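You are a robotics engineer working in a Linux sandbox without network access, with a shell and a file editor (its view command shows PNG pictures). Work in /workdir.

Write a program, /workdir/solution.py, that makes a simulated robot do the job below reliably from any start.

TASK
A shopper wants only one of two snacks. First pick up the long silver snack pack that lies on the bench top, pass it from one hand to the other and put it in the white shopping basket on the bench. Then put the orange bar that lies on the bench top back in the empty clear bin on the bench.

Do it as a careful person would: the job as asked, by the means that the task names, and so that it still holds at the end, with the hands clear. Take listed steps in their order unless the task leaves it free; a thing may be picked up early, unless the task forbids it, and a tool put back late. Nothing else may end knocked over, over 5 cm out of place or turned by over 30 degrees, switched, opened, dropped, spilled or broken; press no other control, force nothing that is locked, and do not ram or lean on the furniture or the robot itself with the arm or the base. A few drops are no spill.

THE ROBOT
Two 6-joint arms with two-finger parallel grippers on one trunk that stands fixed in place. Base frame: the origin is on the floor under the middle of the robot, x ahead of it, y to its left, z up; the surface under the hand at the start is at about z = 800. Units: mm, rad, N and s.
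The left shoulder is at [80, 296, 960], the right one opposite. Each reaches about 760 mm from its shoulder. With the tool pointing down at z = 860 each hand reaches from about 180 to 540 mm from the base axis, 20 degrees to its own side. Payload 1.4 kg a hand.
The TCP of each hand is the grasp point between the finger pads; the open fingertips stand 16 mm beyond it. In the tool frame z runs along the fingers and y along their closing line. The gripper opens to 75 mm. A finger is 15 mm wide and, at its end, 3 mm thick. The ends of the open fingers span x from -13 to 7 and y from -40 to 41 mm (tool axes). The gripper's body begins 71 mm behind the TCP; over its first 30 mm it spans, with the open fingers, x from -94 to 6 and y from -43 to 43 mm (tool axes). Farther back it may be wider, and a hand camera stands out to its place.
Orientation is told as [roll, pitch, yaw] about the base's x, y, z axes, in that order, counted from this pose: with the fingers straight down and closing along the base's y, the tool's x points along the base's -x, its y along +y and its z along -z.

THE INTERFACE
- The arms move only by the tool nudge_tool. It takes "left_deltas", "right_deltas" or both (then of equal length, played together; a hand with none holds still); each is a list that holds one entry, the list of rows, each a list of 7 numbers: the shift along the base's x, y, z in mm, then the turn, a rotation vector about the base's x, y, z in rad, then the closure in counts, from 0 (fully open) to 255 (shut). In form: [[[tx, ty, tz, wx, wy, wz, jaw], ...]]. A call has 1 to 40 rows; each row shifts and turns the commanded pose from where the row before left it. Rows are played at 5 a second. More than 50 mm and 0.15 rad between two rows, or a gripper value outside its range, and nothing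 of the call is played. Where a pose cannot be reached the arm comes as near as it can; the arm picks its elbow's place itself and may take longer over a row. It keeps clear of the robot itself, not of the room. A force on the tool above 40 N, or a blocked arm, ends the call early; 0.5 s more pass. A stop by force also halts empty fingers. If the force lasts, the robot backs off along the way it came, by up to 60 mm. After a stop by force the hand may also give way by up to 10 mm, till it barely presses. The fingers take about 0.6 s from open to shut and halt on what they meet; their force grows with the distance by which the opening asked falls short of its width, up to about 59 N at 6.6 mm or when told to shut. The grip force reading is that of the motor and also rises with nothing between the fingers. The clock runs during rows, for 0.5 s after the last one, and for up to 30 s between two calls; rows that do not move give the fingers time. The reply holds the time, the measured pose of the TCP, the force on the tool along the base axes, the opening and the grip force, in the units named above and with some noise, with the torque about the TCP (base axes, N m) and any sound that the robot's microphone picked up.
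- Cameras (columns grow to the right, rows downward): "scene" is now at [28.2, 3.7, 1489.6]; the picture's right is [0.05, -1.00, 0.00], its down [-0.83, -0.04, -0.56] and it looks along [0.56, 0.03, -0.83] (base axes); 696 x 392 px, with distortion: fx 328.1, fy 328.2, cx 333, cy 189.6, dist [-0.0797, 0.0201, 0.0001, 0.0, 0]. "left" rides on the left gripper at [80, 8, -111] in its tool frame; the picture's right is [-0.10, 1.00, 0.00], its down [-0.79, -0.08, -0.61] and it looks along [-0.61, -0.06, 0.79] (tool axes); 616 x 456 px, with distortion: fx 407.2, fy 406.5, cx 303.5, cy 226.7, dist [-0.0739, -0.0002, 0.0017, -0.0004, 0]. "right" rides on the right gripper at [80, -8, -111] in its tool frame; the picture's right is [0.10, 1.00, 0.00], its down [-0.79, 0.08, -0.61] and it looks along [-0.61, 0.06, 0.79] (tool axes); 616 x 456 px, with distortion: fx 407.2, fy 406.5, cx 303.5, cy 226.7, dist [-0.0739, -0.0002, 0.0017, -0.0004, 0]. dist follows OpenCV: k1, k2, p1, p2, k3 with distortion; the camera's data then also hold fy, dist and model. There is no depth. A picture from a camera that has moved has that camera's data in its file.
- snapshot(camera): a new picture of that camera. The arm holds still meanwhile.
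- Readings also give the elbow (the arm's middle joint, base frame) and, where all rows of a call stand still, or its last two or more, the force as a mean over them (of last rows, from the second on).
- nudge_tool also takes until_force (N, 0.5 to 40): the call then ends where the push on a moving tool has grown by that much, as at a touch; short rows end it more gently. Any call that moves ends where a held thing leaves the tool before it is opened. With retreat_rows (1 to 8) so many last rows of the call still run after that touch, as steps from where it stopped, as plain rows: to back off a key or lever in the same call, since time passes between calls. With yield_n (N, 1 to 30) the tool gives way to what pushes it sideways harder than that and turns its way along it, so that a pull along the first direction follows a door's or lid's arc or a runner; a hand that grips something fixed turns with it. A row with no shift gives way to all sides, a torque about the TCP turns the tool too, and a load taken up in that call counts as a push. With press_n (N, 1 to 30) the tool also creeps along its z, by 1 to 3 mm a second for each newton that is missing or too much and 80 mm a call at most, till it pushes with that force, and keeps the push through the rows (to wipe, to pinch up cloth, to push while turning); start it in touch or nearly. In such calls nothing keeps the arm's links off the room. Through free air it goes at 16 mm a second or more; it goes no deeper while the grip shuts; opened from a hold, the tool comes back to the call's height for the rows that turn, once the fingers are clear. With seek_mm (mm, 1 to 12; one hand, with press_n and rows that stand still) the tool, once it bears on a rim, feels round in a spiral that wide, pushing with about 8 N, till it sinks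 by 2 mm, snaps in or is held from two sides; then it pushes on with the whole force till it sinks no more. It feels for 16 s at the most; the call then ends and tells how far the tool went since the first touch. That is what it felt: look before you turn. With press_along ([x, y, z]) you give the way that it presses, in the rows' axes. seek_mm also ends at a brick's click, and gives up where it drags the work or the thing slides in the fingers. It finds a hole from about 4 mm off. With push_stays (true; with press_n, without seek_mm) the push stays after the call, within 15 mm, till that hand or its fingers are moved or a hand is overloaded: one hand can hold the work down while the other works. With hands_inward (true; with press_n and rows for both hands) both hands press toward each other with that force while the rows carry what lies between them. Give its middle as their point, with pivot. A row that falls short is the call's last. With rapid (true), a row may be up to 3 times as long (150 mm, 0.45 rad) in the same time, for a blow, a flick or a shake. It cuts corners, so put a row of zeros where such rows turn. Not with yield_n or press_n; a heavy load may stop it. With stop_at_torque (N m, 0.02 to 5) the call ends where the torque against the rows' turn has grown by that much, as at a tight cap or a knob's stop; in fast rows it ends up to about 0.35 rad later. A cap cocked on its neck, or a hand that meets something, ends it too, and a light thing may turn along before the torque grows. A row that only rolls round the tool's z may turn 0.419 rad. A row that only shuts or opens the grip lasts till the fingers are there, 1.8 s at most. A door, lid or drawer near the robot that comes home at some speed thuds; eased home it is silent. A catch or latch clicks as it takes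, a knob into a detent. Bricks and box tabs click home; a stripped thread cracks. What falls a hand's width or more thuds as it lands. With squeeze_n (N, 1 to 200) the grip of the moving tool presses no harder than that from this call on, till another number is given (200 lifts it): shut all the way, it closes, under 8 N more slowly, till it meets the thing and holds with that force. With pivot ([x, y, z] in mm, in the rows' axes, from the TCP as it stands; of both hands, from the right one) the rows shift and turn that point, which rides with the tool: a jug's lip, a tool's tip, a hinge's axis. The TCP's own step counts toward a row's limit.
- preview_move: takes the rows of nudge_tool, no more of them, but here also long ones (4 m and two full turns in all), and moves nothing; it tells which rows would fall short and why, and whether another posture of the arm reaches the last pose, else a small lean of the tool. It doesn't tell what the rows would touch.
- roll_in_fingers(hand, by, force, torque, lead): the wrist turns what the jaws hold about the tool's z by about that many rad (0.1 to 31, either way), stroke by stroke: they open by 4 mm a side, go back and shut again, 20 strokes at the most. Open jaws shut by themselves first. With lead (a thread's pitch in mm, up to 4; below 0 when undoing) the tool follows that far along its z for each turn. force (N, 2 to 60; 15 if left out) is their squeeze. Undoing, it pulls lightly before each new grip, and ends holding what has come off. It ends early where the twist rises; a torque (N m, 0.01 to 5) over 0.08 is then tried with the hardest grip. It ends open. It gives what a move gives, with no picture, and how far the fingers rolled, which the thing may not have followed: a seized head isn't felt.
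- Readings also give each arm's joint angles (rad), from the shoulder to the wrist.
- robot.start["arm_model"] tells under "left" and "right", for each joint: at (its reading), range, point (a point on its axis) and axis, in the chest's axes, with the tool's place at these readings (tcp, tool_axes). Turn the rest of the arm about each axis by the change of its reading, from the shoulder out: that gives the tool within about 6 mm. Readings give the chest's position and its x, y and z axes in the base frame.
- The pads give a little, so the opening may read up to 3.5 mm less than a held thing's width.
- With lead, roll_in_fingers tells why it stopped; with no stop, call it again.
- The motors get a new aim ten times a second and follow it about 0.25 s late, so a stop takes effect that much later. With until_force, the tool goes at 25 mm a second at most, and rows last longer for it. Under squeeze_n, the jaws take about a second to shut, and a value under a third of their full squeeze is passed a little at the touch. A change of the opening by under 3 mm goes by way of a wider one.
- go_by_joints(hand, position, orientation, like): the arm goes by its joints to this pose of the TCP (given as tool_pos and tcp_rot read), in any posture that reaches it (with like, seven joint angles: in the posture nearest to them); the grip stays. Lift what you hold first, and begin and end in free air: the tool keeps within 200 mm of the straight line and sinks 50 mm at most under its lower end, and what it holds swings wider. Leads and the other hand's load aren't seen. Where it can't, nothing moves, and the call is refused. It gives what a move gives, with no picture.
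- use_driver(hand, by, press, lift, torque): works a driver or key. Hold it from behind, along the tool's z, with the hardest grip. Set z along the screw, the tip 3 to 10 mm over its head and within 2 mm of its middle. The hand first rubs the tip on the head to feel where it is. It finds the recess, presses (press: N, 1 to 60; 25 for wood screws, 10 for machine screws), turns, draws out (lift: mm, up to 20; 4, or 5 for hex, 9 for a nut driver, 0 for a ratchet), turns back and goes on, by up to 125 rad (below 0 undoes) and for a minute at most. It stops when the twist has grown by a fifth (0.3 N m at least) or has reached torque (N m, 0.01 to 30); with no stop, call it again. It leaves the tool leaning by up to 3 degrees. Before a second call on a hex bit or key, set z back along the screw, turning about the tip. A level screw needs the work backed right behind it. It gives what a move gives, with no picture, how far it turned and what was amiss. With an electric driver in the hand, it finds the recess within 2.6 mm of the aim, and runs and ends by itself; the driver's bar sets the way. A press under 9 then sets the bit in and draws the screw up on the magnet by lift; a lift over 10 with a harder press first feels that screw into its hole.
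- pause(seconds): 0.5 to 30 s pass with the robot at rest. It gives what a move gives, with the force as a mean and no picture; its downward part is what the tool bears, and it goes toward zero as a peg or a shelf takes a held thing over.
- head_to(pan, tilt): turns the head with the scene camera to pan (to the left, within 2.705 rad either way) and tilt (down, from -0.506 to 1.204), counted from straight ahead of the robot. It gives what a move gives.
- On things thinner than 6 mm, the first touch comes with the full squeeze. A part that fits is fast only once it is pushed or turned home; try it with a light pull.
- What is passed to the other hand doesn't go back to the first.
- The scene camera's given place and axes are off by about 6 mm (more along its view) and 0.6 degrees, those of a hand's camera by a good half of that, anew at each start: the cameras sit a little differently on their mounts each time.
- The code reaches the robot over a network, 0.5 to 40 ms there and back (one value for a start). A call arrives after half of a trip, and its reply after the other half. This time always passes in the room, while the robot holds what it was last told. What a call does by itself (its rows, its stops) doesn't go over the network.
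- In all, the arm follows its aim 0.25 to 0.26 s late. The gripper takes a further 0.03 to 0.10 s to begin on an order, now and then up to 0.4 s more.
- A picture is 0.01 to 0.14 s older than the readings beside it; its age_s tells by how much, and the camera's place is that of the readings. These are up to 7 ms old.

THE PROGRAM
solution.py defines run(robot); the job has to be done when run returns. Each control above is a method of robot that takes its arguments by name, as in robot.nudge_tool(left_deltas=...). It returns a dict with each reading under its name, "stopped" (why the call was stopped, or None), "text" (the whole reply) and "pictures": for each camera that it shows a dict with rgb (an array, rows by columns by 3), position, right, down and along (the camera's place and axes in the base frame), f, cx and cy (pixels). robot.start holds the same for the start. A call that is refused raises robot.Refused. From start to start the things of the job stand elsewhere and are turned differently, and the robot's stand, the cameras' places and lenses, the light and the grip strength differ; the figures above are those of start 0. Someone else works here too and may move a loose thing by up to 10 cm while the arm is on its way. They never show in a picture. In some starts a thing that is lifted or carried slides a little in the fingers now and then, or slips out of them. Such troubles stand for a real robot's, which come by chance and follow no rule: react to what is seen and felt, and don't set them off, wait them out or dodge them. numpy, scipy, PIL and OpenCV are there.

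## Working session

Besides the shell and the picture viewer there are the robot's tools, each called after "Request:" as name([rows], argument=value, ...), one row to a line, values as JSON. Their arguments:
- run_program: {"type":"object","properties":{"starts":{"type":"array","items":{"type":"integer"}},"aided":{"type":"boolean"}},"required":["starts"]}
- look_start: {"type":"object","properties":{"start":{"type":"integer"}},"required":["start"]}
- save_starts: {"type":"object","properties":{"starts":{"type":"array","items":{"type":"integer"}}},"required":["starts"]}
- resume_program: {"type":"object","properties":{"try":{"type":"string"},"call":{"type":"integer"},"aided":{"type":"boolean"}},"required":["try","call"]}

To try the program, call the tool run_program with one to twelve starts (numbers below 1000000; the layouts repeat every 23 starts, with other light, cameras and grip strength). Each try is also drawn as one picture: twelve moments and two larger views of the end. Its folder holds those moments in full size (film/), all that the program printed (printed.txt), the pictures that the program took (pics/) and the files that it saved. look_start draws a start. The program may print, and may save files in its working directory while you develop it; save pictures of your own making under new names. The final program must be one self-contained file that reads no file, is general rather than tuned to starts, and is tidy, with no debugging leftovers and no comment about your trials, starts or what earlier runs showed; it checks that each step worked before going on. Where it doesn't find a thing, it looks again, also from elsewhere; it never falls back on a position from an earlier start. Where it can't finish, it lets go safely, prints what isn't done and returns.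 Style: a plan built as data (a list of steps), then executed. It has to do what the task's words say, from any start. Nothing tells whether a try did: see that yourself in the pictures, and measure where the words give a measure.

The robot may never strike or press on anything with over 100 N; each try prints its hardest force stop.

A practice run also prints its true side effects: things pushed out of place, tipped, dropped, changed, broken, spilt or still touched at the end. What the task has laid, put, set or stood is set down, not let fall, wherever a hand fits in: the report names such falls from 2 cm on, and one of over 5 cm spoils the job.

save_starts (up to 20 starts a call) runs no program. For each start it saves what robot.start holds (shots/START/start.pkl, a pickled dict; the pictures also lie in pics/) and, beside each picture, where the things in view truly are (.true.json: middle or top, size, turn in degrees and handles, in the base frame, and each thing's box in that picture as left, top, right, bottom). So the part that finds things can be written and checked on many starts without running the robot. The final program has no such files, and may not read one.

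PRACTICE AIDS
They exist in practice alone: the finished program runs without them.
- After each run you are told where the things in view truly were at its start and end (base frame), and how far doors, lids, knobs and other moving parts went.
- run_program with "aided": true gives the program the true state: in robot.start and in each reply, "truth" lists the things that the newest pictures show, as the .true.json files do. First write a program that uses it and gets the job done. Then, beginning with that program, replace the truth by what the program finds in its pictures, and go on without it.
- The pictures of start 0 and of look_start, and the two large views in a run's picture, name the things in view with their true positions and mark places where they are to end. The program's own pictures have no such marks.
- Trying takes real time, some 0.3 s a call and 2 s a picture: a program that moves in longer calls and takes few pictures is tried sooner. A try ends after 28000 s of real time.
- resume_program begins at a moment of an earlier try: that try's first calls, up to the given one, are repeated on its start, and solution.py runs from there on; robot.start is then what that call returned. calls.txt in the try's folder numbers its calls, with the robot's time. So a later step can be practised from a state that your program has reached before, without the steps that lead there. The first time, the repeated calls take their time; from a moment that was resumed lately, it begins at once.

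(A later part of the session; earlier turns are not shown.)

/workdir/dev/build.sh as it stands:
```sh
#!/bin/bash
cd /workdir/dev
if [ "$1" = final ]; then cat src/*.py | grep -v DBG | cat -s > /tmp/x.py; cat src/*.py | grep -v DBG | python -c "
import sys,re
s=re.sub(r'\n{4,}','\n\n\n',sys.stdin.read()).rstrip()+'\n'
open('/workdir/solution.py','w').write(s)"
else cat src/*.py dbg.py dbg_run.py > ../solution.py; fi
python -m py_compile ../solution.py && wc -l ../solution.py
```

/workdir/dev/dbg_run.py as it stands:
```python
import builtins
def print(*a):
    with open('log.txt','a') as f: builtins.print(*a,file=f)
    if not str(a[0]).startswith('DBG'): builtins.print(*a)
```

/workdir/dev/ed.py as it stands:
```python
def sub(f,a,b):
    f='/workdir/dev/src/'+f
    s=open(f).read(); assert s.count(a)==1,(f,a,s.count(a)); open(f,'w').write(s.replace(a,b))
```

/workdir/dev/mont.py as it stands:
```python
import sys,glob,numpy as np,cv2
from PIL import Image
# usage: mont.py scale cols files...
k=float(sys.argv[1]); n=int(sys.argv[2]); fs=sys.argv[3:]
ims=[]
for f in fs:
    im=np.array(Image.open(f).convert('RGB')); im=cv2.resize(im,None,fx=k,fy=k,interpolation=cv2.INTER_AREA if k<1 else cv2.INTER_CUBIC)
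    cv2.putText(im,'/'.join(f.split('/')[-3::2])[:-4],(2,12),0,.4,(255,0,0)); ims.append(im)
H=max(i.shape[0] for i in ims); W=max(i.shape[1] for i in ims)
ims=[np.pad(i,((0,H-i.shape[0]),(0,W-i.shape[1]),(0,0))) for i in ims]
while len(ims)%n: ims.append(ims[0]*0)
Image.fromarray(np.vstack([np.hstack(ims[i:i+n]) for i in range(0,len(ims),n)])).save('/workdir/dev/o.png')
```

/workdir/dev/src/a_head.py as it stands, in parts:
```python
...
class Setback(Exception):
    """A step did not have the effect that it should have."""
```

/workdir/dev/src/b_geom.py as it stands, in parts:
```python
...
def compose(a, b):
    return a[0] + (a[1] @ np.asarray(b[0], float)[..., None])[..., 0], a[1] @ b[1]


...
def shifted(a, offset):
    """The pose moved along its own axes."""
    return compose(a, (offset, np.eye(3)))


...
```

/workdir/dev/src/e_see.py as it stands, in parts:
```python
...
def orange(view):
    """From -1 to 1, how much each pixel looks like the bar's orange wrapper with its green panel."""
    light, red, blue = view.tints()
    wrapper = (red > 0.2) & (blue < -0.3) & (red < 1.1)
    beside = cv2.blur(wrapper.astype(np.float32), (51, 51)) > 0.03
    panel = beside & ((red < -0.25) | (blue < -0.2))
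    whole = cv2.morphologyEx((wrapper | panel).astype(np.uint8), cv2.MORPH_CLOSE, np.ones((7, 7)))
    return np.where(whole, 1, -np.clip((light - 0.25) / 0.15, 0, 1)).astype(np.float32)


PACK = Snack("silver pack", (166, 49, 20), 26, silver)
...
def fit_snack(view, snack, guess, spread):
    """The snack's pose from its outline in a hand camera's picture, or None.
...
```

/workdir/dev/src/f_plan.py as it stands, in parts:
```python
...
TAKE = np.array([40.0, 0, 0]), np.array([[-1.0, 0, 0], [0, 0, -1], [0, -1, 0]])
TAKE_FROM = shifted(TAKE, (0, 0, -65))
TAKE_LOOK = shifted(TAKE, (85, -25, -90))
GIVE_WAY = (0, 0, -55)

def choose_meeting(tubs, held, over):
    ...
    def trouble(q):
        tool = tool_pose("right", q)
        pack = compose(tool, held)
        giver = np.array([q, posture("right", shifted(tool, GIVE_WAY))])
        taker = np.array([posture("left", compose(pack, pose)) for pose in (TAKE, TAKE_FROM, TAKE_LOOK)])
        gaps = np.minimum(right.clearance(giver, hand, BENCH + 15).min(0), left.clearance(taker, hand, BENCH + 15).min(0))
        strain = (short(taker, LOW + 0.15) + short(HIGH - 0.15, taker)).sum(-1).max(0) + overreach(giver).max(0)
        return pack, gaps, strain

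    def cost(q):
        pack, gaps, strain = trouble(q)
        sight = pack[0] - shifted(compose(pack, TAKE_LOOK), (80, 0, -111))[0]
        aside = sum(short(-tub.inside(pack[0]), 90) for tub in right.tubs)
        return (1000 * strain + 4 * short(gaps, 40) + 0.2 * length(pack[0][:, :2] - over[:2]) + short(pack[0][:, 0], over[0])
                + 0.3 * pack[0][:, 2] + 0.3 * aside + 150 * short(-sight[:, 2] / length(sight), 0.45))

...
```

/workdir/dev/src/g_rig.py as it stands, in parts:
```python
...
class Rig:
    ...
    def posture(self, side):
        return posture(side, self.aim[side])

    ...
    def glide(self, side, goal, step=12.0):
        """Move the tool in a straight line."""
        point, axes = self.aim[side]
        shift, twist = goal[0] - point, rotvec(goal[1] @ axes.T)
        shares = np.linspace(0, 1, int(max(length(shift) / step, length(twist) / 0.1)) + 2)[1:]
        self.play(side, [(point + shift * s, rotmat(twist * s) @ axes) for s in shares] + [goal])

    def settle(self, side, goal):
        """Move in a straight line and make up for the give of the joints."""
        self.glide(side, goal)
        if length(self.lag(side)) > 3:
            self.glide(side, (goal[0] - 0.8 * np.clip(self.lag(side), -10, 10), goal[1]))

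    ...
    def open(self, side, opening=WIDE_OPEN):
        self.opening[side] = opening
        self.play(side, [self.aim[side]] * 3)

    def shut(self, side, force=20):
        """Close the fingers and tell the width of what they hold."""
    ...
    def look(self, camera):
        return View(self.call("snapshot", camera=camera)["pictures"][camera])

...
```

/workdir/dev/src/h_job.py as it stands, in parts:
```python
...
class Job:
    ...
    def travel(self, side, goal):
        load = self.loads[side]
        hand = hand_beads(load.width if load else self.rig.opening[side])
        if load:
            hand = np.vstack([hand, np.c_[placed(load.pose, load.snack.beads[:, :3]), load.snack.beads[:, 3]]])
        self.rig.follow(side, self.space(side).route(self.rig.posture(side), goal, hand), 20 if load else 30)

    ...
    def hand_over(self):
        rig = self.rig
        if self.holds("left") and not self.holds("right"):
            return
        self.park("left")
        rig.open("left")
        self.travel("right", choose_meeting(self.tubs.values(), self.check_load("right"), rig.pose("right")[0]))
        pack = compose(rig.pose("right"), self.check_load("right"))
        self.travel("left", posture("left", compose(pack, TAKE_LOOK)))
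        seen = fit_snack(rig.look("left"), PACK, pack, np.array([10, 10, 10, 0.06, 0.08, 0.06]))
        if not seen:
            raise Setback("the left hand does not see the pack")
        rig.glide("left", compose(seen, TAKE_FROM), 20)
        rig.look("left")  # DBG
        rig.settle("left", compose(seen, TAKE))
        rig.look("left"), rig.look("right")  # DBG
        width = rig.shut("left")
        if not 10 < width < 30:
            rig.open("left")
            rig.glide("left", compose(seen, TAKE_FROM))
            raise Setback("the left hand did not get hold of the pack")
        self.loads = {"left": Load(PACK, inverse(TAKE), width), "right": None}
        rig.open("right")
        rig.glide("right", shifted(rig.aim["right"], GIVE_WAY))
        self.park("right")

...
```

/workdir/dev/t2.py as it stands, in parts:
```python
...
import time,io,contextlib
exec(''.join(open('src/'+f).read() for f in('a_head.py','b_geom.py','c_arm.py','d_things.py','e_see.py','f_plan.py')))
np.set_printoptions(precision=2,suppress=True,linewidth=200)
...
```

```bash
cd /workdir/runs/009_start0; ls . | head -40; cut -c1-190 log.txt | sed 's/^DBG //'
```

```text
calls.txt
film
film.png
fit01.png
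fit02.png
fit03.png
fit04.png
fit05.png
fit06.png
fit07.png
fit08.png
fit09.png
fit10.png
fit11.png
fit12.png
fit13.png
fit14.png
log.txt
pics
printed.txt
solution.py
==== find the basket and the bin
tub basket [606. 376. 800.] 131 TRUE [598.0, 367.0, 935.0] 132.0 [496.0, 336.0, 271.0]
5.1 right [ 250. -406. 1010.] lag [ 1. -3.  1.] F [1. 0. 1.] gap 75.0 
route left 0 [31. 45.] 31
9.7 left [ 250.  401. 1020.] lag [3. 2. 1.] F [ 0. -2.  0.] gap 75.0 
mount [ 5.1  1.3  1.6 -0.2 -0.1  0.1] 4116 0.33
tub basket [599. 367. 800.] 132 TRUE [598.0, 367.0, 935.0] 132.0 [496.0, 336.0, 271.0]
bin 0.1194012463092804
tub bin [ 739. -163.  800.] 166 TRUE [742.0, -163.0, 862.0] 76.0 [266.0, 359.0, 124.0]
==== pick up the silver pack
24.6 right [ 249. -406. 1009.] lag [ 1. -3.  0.] F [1. 0. 0.] gap 75.0 
snack 1.7534418106079102
lying [356.   0. 810.] [1. 0. 0.] TRUE [360.0, 0.0, 810.0] -90.0 [49.0, 20.0, 166.0]
grasp 0.0 0.35 0.0 48.0 0.0
29.7 right [319.  -3. 888.] lag [-2. -3.  1.] F [-2. -4. -2.] gap 75.0 
fit [-5.92 -3.28 -0.52  0.01  0.01  0.01] 19692 20260 0.98
saved fit 1
seen [350.08  -3.28 809.48] [ 1.    0.01 -0.01] 5 TRUE [360.0, 0.0, 810.0] -90.0 [49.0, 20.0, 166.0]
31.3 right [318.  -3. 858.] lag [3. 1. 7.] F [0. 0. 1.] gap 75.0 
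fit [ 4.8  -0.15 -0.85  0.01  0.02  0.01] 26563 27051 0.96
saved fit 2
seen [354.88  -3.37 808.63] [ 1.    0.02 -0.02] 3 TRUE [360.0, 0.0, 810.0] -90.0 [49.0, 20.0, 166.0]
33.1 right [320.  -2. 833.] lag [2. 3. 6.] F [1. 0. 2.] gap 75.0 
33.9 right [320.  -2. 829.] lag [2. 2. 6.] F [-1. -1.  1.] gap 75.0 
34.6 right [319.  -2. 825.] lag [1. 2. 5.] F [1. 0. 3.] gap 75.0 
35.4 right [319.  -2. 821.] lag [1. 2. 6.] F [0. 0. 2.] gap 75.0 
36.1 right [319.  -2. 818.] lag [1. 2. 6.] F [0. 0. 1.] gap 75.0 
36.8 right [319.  -2. 817.] lag [1. 2. 9.] F [-2. -1.  5.] gap 75.0 
37.6 right [319.  -3. 817.] lag [ 1.  2. 13.] F [-3. -1.  5.] gap 75.0 
38.3 right [319.  -3. 816.] lag [ 1.  2. 17.] F [-2. -2.  9.] gap 75.0 
39.4 right [319.  -3. 817.] lag [1. 2. 5.] F [0. 1. 4.] gap 75.0 
42.2 right [320.  -3. 817.] lag [1. 2. 5.] F [2. 1. 4.] gap 49.0 
43.1 right [320.  -3. 817.] lag [1. 2. 5.] F [0. 1. 4.] gap 49.0 
45.2 right [316.  -8. 877.] lag [-2. -3. -9.] F [-0. -0. -3.] gap 49.0 
fit [ 2.06 -3.47 -2.41 -0.01  0.03  0.02] 27732 29233 0.96
saved fit 3
held [-31.59  -3.47  21.54] [[-0.93, 0.02, 0.38], [0.02, 1.0, 0.0], [-0.37, 0.01, -0.93]] [353.12 -10.89 867.24] TRUE [356.0, -7.0, 868.0] -89.0 [49.0, 20.0, 166.0]
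==== bring the basket within reach
tub basket [599. 367. 800.] 132 TRUE [598.0, 367.0, 935.0] 132.0 [496.0, 336.0, 271.0]
draw 0 35
draw 30 15
fit [ 0.81 -0.51 -0.26 -0.01 -0.01 -0.01] 27262 27165 0.96
saved fit 4
held [-32.25  -3.97  22.09] [[-0.93, 0.01, 0.37], [0.02, 1.0, 0.01], [-0.37, 0.02, -0.93]] [353.94 -11.38 866.95] TRUE [356.0, -7.0, 869.0] -89.0 [49.0, 20.0, 166.0]
meeting [0.37 0.52 2.05 0.41 1.29 0.3 ] [[316.  -8. 888.]] [[0.77, 0.6, -0.21], [0.02, 0.31, 0.95], [0.63, -0.74, 0.23]] [40.] [0.]
route right 0 [45. 48.] 45
51.7 right [293. -35. 902.] lag [1. 1. 0.] F [-0.  2.  0.] gap 49.0 
rim (135, 160) -0.25 0.2 21.0 [ 0.36 -0.08  1.66  1.25 -0.1  -1.93] 0.0
53.0 left [ 250.  401. 1020.] lag [3. 2. 1.] F [0. 0. 0.] gap 75.0 
route left 0 [35. 23.] 23
59.2 left [ 372.  360. 1110.] lag [-3. -2.  2.] F [ 0. -0.  1.] gap 75.0 
61.0 left [ 389.  361. 1064.] lag [-1. -1.  4.] F [0. 1. 2.] gap 75.0 
64.3 left [ 391.  363. 1062.] lag [1. 1. 2.] F [-0.  0.  1.] gap 17.9 
65.2 left [ 391.  363. 1062.] lag [1. 1. 2.] F [0. 0. 0.] gap 17.9 
67.0 left [ 359.  360. 1062.] lag [9. 3. 2.] F [4. 0. 2.] gap 17.8 
67.9 left [ 360.  359. 1062.] lag [-0.  1.  2.] F [-4.  1.  0.] gap 17.8 
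69.5 left [ 361.  357. 1060.] lag [ 0. -2. -0.] F [-0. -1. -1.] gap 74.6 
71.2 left [ 344.  356. 1106.] lag [-0. -2. -2.] F [-1. -2. -2.] gap 74.6 
route left 0 [23. 47.] 23
77.8 left [ 233.  386. 1054.] lag [ 1. -3.  1.] F [ 1. -1.  2.] gap 74.6 
tub basket [568. 356. 800.] 130 TRUE [567.0, 356.0, 935.0] 130.0 [496.0, 336.0, 271.0]
==== pass the pack to the left hand
79.2 left [ 233.  386. 1054.] lag [ 1. -3.  1.] F [ 0. -1.  2.] gap 74.6 
fit [ 1.05  0.76 -5.97  0.    0.1   0.  ] 21179 25271 0.96
saved fit 5
held [-31.01  -3.31  28.04] [[-0.89, 0.01, 0.46], [0.02, 1.0, 0.01], [-0.46, 0.02, -0.89]] [313.91  -2.43 886.45] TRUE [316.0, 1.0, 884.0] -94.0 [49.0, 20.0, 166.0]
meeting [0.29 0.38 2.29 0.23 1.29 0.38] [[293. -35. 888.]] [[0.77, 0.6, -0.22], [0.05, 0.29, 0.96], [0.64, -0.75, 0.2]] [40.] [0.]
80.8 right [268. -66. 897.] lag [-0.  0. -6.] F [ 4.  1. -2.] gap 49.0 
fit [ 0.18 -0.11 -0.33 -0.   -0.    0.  ] 20297 20271 0.95
saved fit 6
held [-31.02  -3.42  28.41] [[-0.89, 0.02, 0.46], [0.02, 1.0, 0.01], [-0.46, 0.02, -0.89]] [292.23 -35.03 881.4 ] TRUE [295.0, -33.0, 879.0] -102.0 [49.0, 20.0, 166.0]
route left 0 [47. -4.] -4
87.6 left [281. -52. 988.] lag [3. 0. 6.] F [0. 1. 2.] gap 74.6 
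fit [20.   -3.68 -9.05  0.    0.06 -0.03] 6744 7914 0.67
saved fit 7
89.7 left [337.  27. 926.] lag [ 1. -1.  4.] F [-1.  1.  1.] gap 74.6 
91.6 left [334.   6. 867.] lag [ 3. -1.  6.] F [1. 0. 2.] gap 74.6 
92.6 left [331.   7. 860.] lag [ 3. -1.  5.] F [1. 0. 2.] gap 74.6 
97.2 left [332.   5. 858.] lag [ 4. -3.  3.] F [-1.  2.  0.] gap 20.9 
98.1 left [332.   5. 858.] lag [ 4. -3.  3.] F [-1.  1.  1.] gap 20.9 
99.5 right [268. -66. 897.] lag [-1.  0. -5.] F [ 4. -0. -2.] gap 74.9 
101.2 right [ 278. -116.  917.] lag [-3.  2.  0.] F [-3.  3.  1.] gap 74.9 
105.2 right [ 250. -402. 1008.] lag [ 2.  1. -2.] F [ 1. -1.  1.] gap 74.9 
==== have the pack in the left hand
==== put the pack in the basket
tub basket [569. 357. 800.] 130 TRUE [567.0, 356.0, 935.0] 130.0 [496.0, 336.0, 271.0]
fit [-8.14  0.52 -2.55 -0.02 -0.01 -0.09] 21140 21953 0.95
saved fit 8
held [48.14  2.55 -0.52] [[-1.0, -0.01, 0.09], [-0.09, 0.02, -1.0], [0.01, -1.0, -0.02]] [293.97 -22.03 870.81] TRUE [284.0, -25.0, 876.0] -95.0 [49.0, 20.0, 166.0]
lay [ 0.3   0.83  1.23  1.12  0.09 -1.96] 14.500744090177022
route left 0 [18. 44.] 18
115.9 left [561. 344. 989.] lag [ 0. -3.  7.] F [4. 0. 2.] gap 19.3 
118.1 left [525. 417. 890.] lag [0. 0. 7.] F [ 0. -0.  1.] gap 19.3 
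fit [-6.14 -3.33 -0.85 -0.   -0.01  0.07] 19303 20262 0.93
saved fit 9
held [54.55  3.42  2.24] [[-1.0, -0.02, 0.03], [-0.03, 0.02, -1.0], [0.02, -1.0, -0.02]] [556.95 373.56 884.99] TRUE [556.0, 369.0, 886.0] 91.0 [49.0, 20.0, 166.0]
120.1 left [517. 414. 851.] lag [-0. -1.  2.] F [-7. -3.  0.] gap 19.3 
120.9 left [519. 414. 850.] lag [ 2. -1.  6.] F [-2.  0.  1.] gap 19.3 
121.7 left [518. 415. 847.] lag [2. 1. 7.] F [2. 0. 0.] gap 19.3 
122.5 left [518. 414. 845.] lag [3. 0. 9.] F [-3. -1.  2.] gap 19.3 
123.2 left [518. 414. 843.] lag [ 4.  1. 10.] F [-0. -0.  2.] gap 19.3 
123.9 left [517. 413. 838.] lag [ 5. -0. 10.] F [-0. -1.  2.] gap 19.3 
124.7 left [516. 412. 832.] lag [ 4. -1.  7.] F [2. 1. 2.] gap 19.3 
125.4 left [515. 413. 830.] lag [5. 0. 9.] F [-1.  0.  2.] gap 19.3 
126.1 left [514. 412. 825.] lag [5. 0. 9.] F [0. 1. 0.] gap 19.3 
126.9 left [514. 412. 824.] lag [ 6. -0. 11.] F [-0.  1.  3.] gap 19.3 
127.6 left [514. 412. 824.] lag [ 7.  1. 15.] F [-2. -0.  4.] gap 19.3 
128.3 left [514. 412. 823.] lag [ 9.  1. 19.] F [-5. -1.  4.] gap 19.3 
down TRUE [546.0, 366.0, 829.0] -137.0 [49.0, 20.0, 166.0]
129.7 left [511. 411. 817.] lag [ 6. -0. 12.] F [ 2. -0.  5.] gap 45.4 
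132.4 left [524. 416. 885.] lag [-2. -1. -8.] F [ 1.  0. -1.] gap 45.4 
route left 0 [45. 42.] 39
139.4 left [ 241.  382. 1054.] lag [ 1. -2.  0.] F [ 1. -2.  3.] gap 45.4 
==== have the basket in its place
tub basket [568. 356. 800.] 130 TRUE [567.0, 356.0, 935.0] 130.0 [496.0, 336.0, 271.0]
rim (40, 160) 0.25 -0.3 16.0 [-0.12  0.13  1.38  1.24 -0.03  0.79] 0.0
141.1 left [ 241.  381. 1054.] lag [ 1. -2.  0.] F [1. 1. 2.] gap 75.0 
route left 0 [44. 24.] 24
146.2 left [ 399.  285. 1106.] lag [-2. -3.  0.] F [-6.  0. -6.] gap 75.0 
147.9 left [ 419.  282. 1062.] lag [-1. -2.  2.] F [-1. -0.  1.] gap 75.0 
151.2 left [ 421.  283. 1060.] lag [ 1. -1.  0.] F [-1.  1. -0.] gap 17.6 
152.2 left [ 421.  283. 1060.] lag [ 1. -1.  0.] F [-2.  0.  0.] gap 17.6 
153.9 left [ 448.  294. 1061.] lag [-12.  -4.   1.] F [-6. -1.  0.] gap 17.2 
154.8 left [ 448.  292. 1060.] lag [-3. -3.  0.] F [-1.  1.  0.] gap 17.2 
156.8 left [ 448.  294. 1061.] lag [-2. -2.  1.] F [-0.  1.  1.] gap 74.5 
158.5 left [ 432.  297. 1107.] lag [-0. -2.  1.] F [-4. -0. -4.] gap 74.5 
route left 0 [24. 45.] 24
164.2 left [ 246.  394. 1024.] lag [-0. -1.  2.] F [ 2. -0.  1.] gap 74.5 
tub basket [597. 362. 800.] 128 TRUE [596.0, 362.0, 935.0] 128.0 [496.0, 336.0, 271.0]
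==== pick up the orange bar
165.6 right [ 249. -402. 1009.] lag [ 1.  1. -1.] F [ 1. -0.  0.] gap 74.9 
snack 1.5012181997299194
lying [ 356. -216.  814.] [1. 0. 0.] TRUE [360.0, -220.0, 814.0] -90.0 [30.0, 28.0, 125.0]
grasp 0.0 0.35 0.0 89.0 0.0
168.5 right [ 337. -215.  890.] lag [1. 1. 3.] F [-0. -1.  2.] gap 74.9 
fit [-7.14 -6.18  2.26 -0.01  0.    0.02] 12042 12160 0.75
saved fit 10
seen [ 348.86 -222.18  816.26] [ 1.    0.02 -0.  ] 12 TRUE [360.0, -220.0, 814.0] -90.0 [30.0, 28.0, 125.0]
169.9 right [ 330. -220.  858.] lag [1. 2. 4.] F [-1.  1.  2.] gap 74.9 
fit [ 5.06 -1.61 -2.82  0.01  0.04 -0.  ] 14534 16029 0.83
saved fit 11
seen [ 353.94 -223.69  813.43] [ 1.    0.02 -0.04] 6 TRUE [360.0, -220.0, 814.0] -90.0 [30.0, 28.0, 125.0]
171.8 right [ 334. -225.  831.] lag [0. 1. 3.] F [0. 1. 2.] gap 74.9 
172.5 right [ 334. -225.  827.] lag [1. 1. 3.] F [0. 1. 2.] gap 74.9 
173.2 right [ 334. -225.  822.] lag [1. 0. 2.] F [-2.  2.  2.] gap 74.9 
174.0 right [ 334. -224.  818.] lag [1. 1. 1.] F [-1. -0.  2.] gap 74.9 
174.7 right [ 334. -225.  816.] lag [1. 1. 4.] F [-1.  0.  5.] gap 74.8 
175.4 right [ 334. -224.  816.] lag [1. 1. 8.] F [ 0. -0.  8.] gap 74.6 
176.2 right [ 334. -224.  816.] lag [ 1.  2. 12.] F [-3. -2. 12.] gap 74.6 
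177.3 right [ 334. -225.  817.] lag [1. 1. 0.] F [-0. -0.  1.] gap 74.9 
181.3 right [ 334. -225.  817.] lag [1. 1. 0.] F [-1.  1.  0.] gap 29.5 
182.2 right [ 334. -225.  817.] lag [1. 1. 0.] F [-0.  1.  0.] gap 29.5 
184.1 right [ 330. -226.  882.] lag [-4. -1. -4.] F [-1.  0. -2.] gap 29.5 
fit [ 2.06 -3.61 -4.53 -0.03  0.08  0.02] 12580 14793 0.74
saved fit 12
held [-18.14  -3.61  14.64] [[-0.91, 0.02, 0.42], [0.03, 1.0, 0.02], [-0.42, 0.03, -0.91]] [ 351.75 -229.29  874.74] TRUE [355.0, -226.0, 879.0] -90.0 [30.0, 28.0, 125.0]
==== put the bar in the bin
bin 0.11920550465583801
tub bin [ 738. -166.  800.] 166 TRUE [742.0, -163.0, 862.0] 76.0 [266.0, 359.0, 124.0]
fit [-0.2  -0.95  0.64 -0.02 -0.   -0.02] 12862 12572 0.74
saved fit 13
held [-18.25  -4.55  13.96] [[-0.91, -0.0, 0.42], [0.02, 1.0, 0.04], [-0.42, 0.05, -0.91]] [ 351.64 -230.23  875.42] TRUE [355.0, -226.0, 879.0] -90.0 [30.0, 28.0, 125.0]
lay [ 0.14  1.32  0.5   0.46 -0.03  0.08] 16.404960877579924
route right 0 [61. 21.] 21
195.9 right [ 746. -171. 1075.] lag [-2.  3.  6.] F [-14.  -3.  -3.] gap 29.5 
198.6 right [ 744. -205.  886.] lag [2. 3. 6.] F [-7. -1.  0.] gap 29.5 
fit [-3.57 -0.44 -2.08 -0.01  0.08  0.  ] 14573 15154 0.49
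saved fit 14
held [-18.25  -4.55  13.96] [[-0.91, -0.0, 0.42], [0.02, 1.0, 0.04], [-0.42, 0.05, -0.91]] [ 765.94 -208.49  892.58] TRUE [764.0, -201.0, 892.0] -87.0 [30.0, 28.0, 125.0]
200.7 right [ 736. -208.  852.] lag [-1.  1.  6.] F [-12.  -2.   0.] gap 29.5 
201.6 right [ 736. -208.  846.] lag [-0.  1.  4.] F [-8. -1.  1.] gap 29.5 
202.4 right [ 736. -208.  845.] lag [-0.  1.  7.] F [7. 2. 1.] gap 29.5 
203.1 right [ 735. -208.  841.] lag [-0.  1.  7.] F [5. 1. 1.] gap 29.5 
203.9 right [ 735. -207.  835.] lag [1. 2. 5.] F [10.  2. -0.] gap 29.5 
204.7 right [ 734. -208.  831.] lag [1. 1. 5.] F [-11.  -2.   1.] gap 29.5 
205.7 right [ 734. -208.  829.] lag [2. 1. 7.] F [-15.  -3.   1.] gap 29.5 
206.4 right [ 735. -208.  829.] lag [ 3.  2. 11.] F [-11.  -1.   1.] gap 29.5 
207.2 right [ 735. -208.  829.] lag [ 4.  2. 15.] F [-1.  0.  3.] gap 29.5 
down TRUE [757.0, -204.0, 833.0] -88.0 [30.0, 28.0, 125.0]
208.5 right [ 733. -208.  822.] lag [2. 2. 8.] F [-7. -1.  0.] gap 47.5 
210.9 right [ 740. -208.  876.] lag [ -3.   0. -14.] F [-9. -1. -1.] gap 47.5 
route right 0 [22. 45.] 22
220.2 right [ 250. -404. 1012.] lag [ 1. -1.  3.] F [-0. -0. -0.] gap 47.5 
==== take the hands clear
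```

View /workdir/runs/009_start0/film.png

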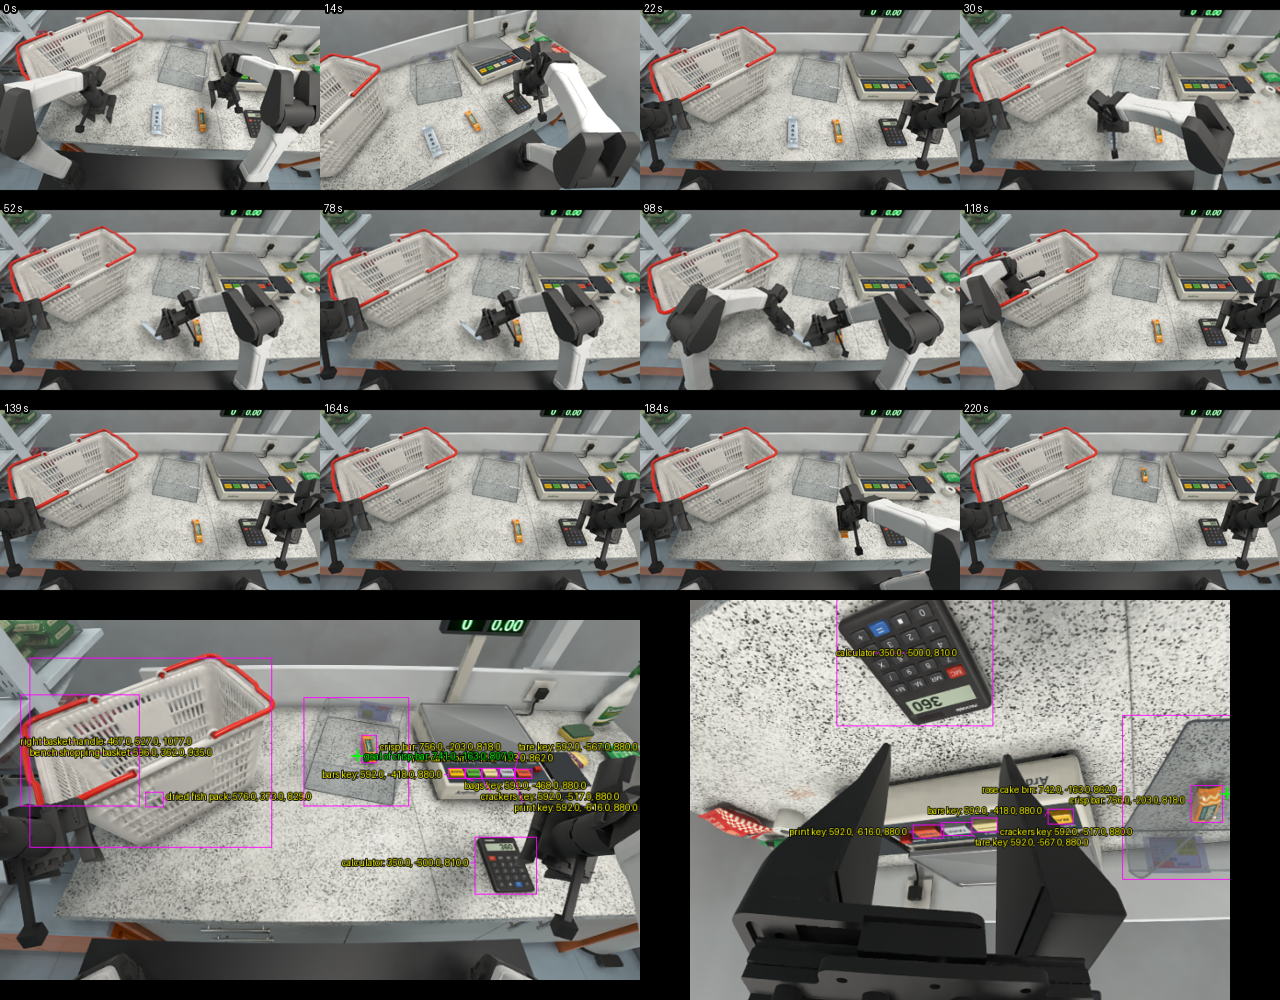

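```bash
cd /workdir/runs/009_start0; ls pics | grep png | tr '\n' ' '; python ../../dev/mont.py 1 2 fit05.png fit07.png fit08.png fit09.png fit12.png fit14.png
```

```text
000_left.png 000_right.png 000_scene.png 003_scene.png 009_scene.png 012_scene.png 015_scene.png 018_scene.png 021_scene.png 022_scene.png 023_scene.png 025_scene.png 028_right.png 030_right.png 045_right.png 046_scene.png 047_right.png 064_scene.png 066_right.png 068_right.png 071_left.png 073_left.png 076_left.png 077_right.png 086_scene.png 087_left.png 091_left.png 092_scene.png 109_left.png 112_scene.png 125_scene.png 127_scene.png 129_right.png 131_right.png 145_right.png 146_scene.png 147_right.png 151_right.png 152_scene.png 165_right.png 
```

View /workdir/dev/o.png

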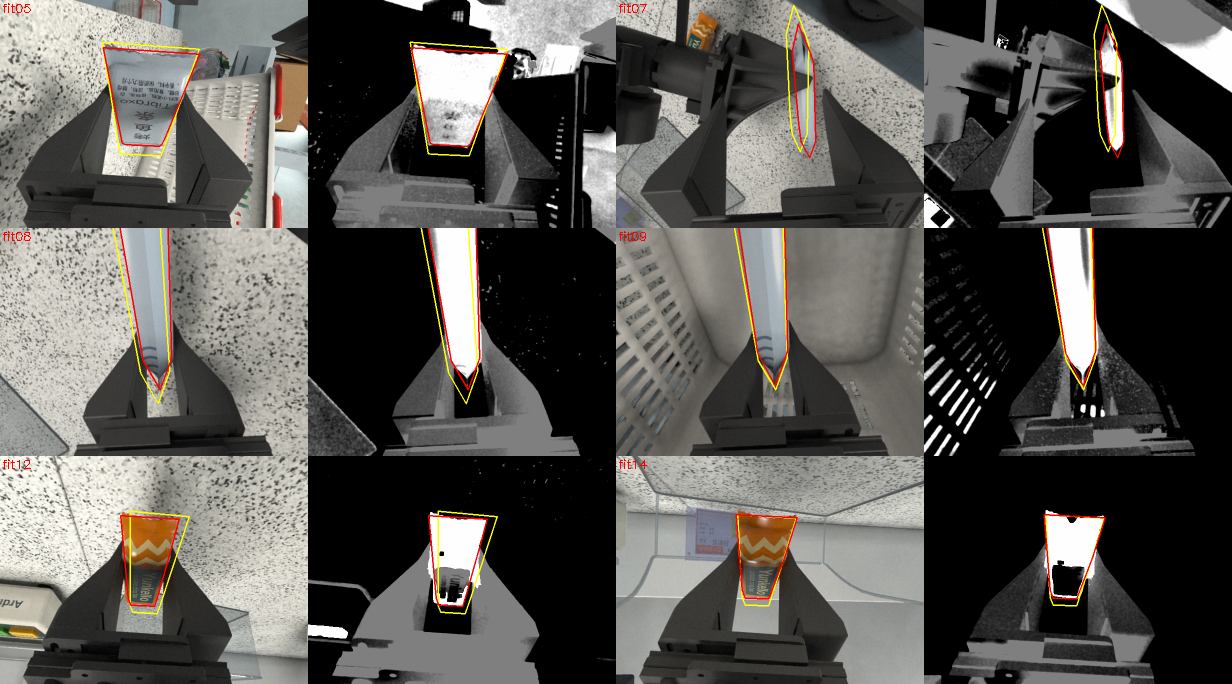

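```bash
cd /workdir/runs/009_start0/pics; python ../../../dev/mont.py .6 4 073_left.png 076_left.png 077_right.png 109_left.png 092_scene.png 152_scene.png 165_right.png 112_scene.png
```

```text
(no output)
```

View /workdir/dev/o.png

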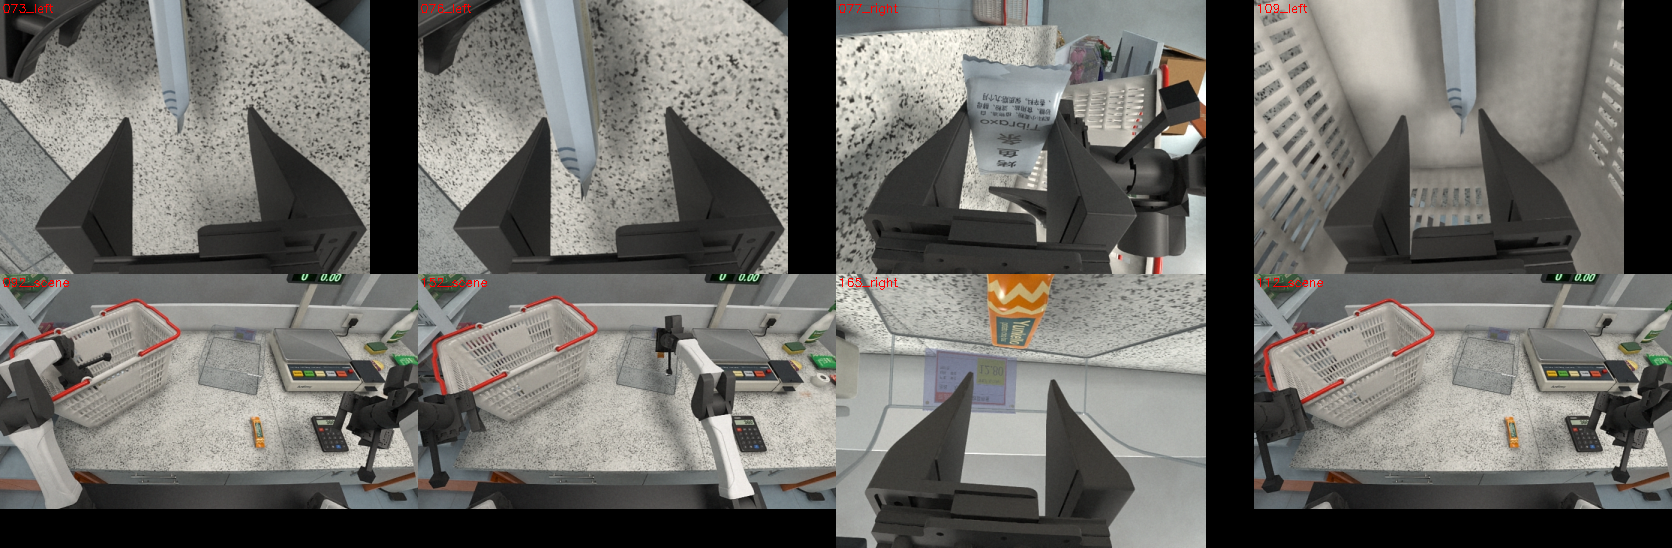

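```bash
cd /workdir/dev; python - <<'E'
from ed import sub
sub('e_see.py','''    beside = cv2.blur(wrapper.astype(np.float32), (51, 51)) > 0.03
    panel = beside & ((red < -0.25) | (blue < -0.2))
    whole = cv2.morphologyEx((wrapper | panel).astype(np.uint8), cv2.MORPH_CLOSE, np.ones((7, 7)))
    return np.where(whole, 1, -np.clip((light - 0.25) / 0.15, 0, 1)).astype(np.float32)
''','''    panel = ((red < -0.1) & (blue < 0.05)) | (blue < -0.2)
    coloured = cv2.morphologyEx(((wrapper | panel) & (light > 0.15)).astype(np.uint8), cv2.MORPH_OPEN, np.ones((3, 3)))
    whole = cv2.morphologyEx(coloured, cv2.MORPH_CLOSE, np.ones((7, 7)))
    evidence = -np.clip((light - 0.25) / 0.15, 0, 1)
    for outline in cv2.findContours(whole, cv2.RETR_EXTERNAL, cv2.CHAIN_APPROX_SIMPLE)[0]:
        x, y, w, h = cv2.boundingRect(outline)
        if wrapper[y:y + h, x:x + w].sum() > 0.1 * cv2.contourArea(outline):
            cv2.fillConvexPoly(evidence, cv2.convexHull(outline), 1.0)
    return evidence
''')
sub('f_plan.py','''TAKE_FROM = shifted(TAKE, (0, 0, -65))
TAKE_LOOK = shifted(TAKE, (85, -25, -90))
''','''TAKE_FROM = shifted(TAKE, (0, 0, -75))
''')
sub('f_plan.py','(TAKE, TAKE_FROM, TAKE_LOOK)','(TAKE, TAKE_FROM)')
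sub('f_plan.py','compose(pack, TAKE_LOOK)','compose(pack, TAKE_FROM)')
sub('h_job.py','''        self.travel("left", posture("left", compose(pack, TAKE_LOOK)))
        seen = fit_snack(rig.look("left"), PACK, pack, np.array([10, 10, 10, 0.06, 0.08, 0.06]))
        if not seen:
            raise Setback("the left hand does not see the pack")
        rig.glide("left", compose(seen, TAKE_FROM), 20)
        rig.look("left")  # DBG
        rig.settle("left", compose(seen, TAKE))
        rig.look("left"), rig.look("right")  # DBG
        width = rig.shut("left")
        if not 10 < width < 30:
            rig.open("left")
            rig.glide("left", compose(seen, TAKE_FROM))
''','''        self.travel("left", posture("left", compose(pack, TAKE_FROM)))
        for _ in range(2):
            seen = fit_snack(rig.look("left"), PACK, pack, np.array([10, 8, 12, 0.06, 0.08, 0.06]))
            if not seen:
                break
            pack = seen
            rig.settle("left", compose(pack, TAKE))
        rig.look("left"), rig.look("right")  # DBG
        width = rig.shut("left") if seen else 0
        if not 10 < width < 30:
            rig.open("left")
            rig.glide("left", compose(pack, TAKE_FROM))
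''')
E
./build.sh
```

```text
1060 ../solution.py
```

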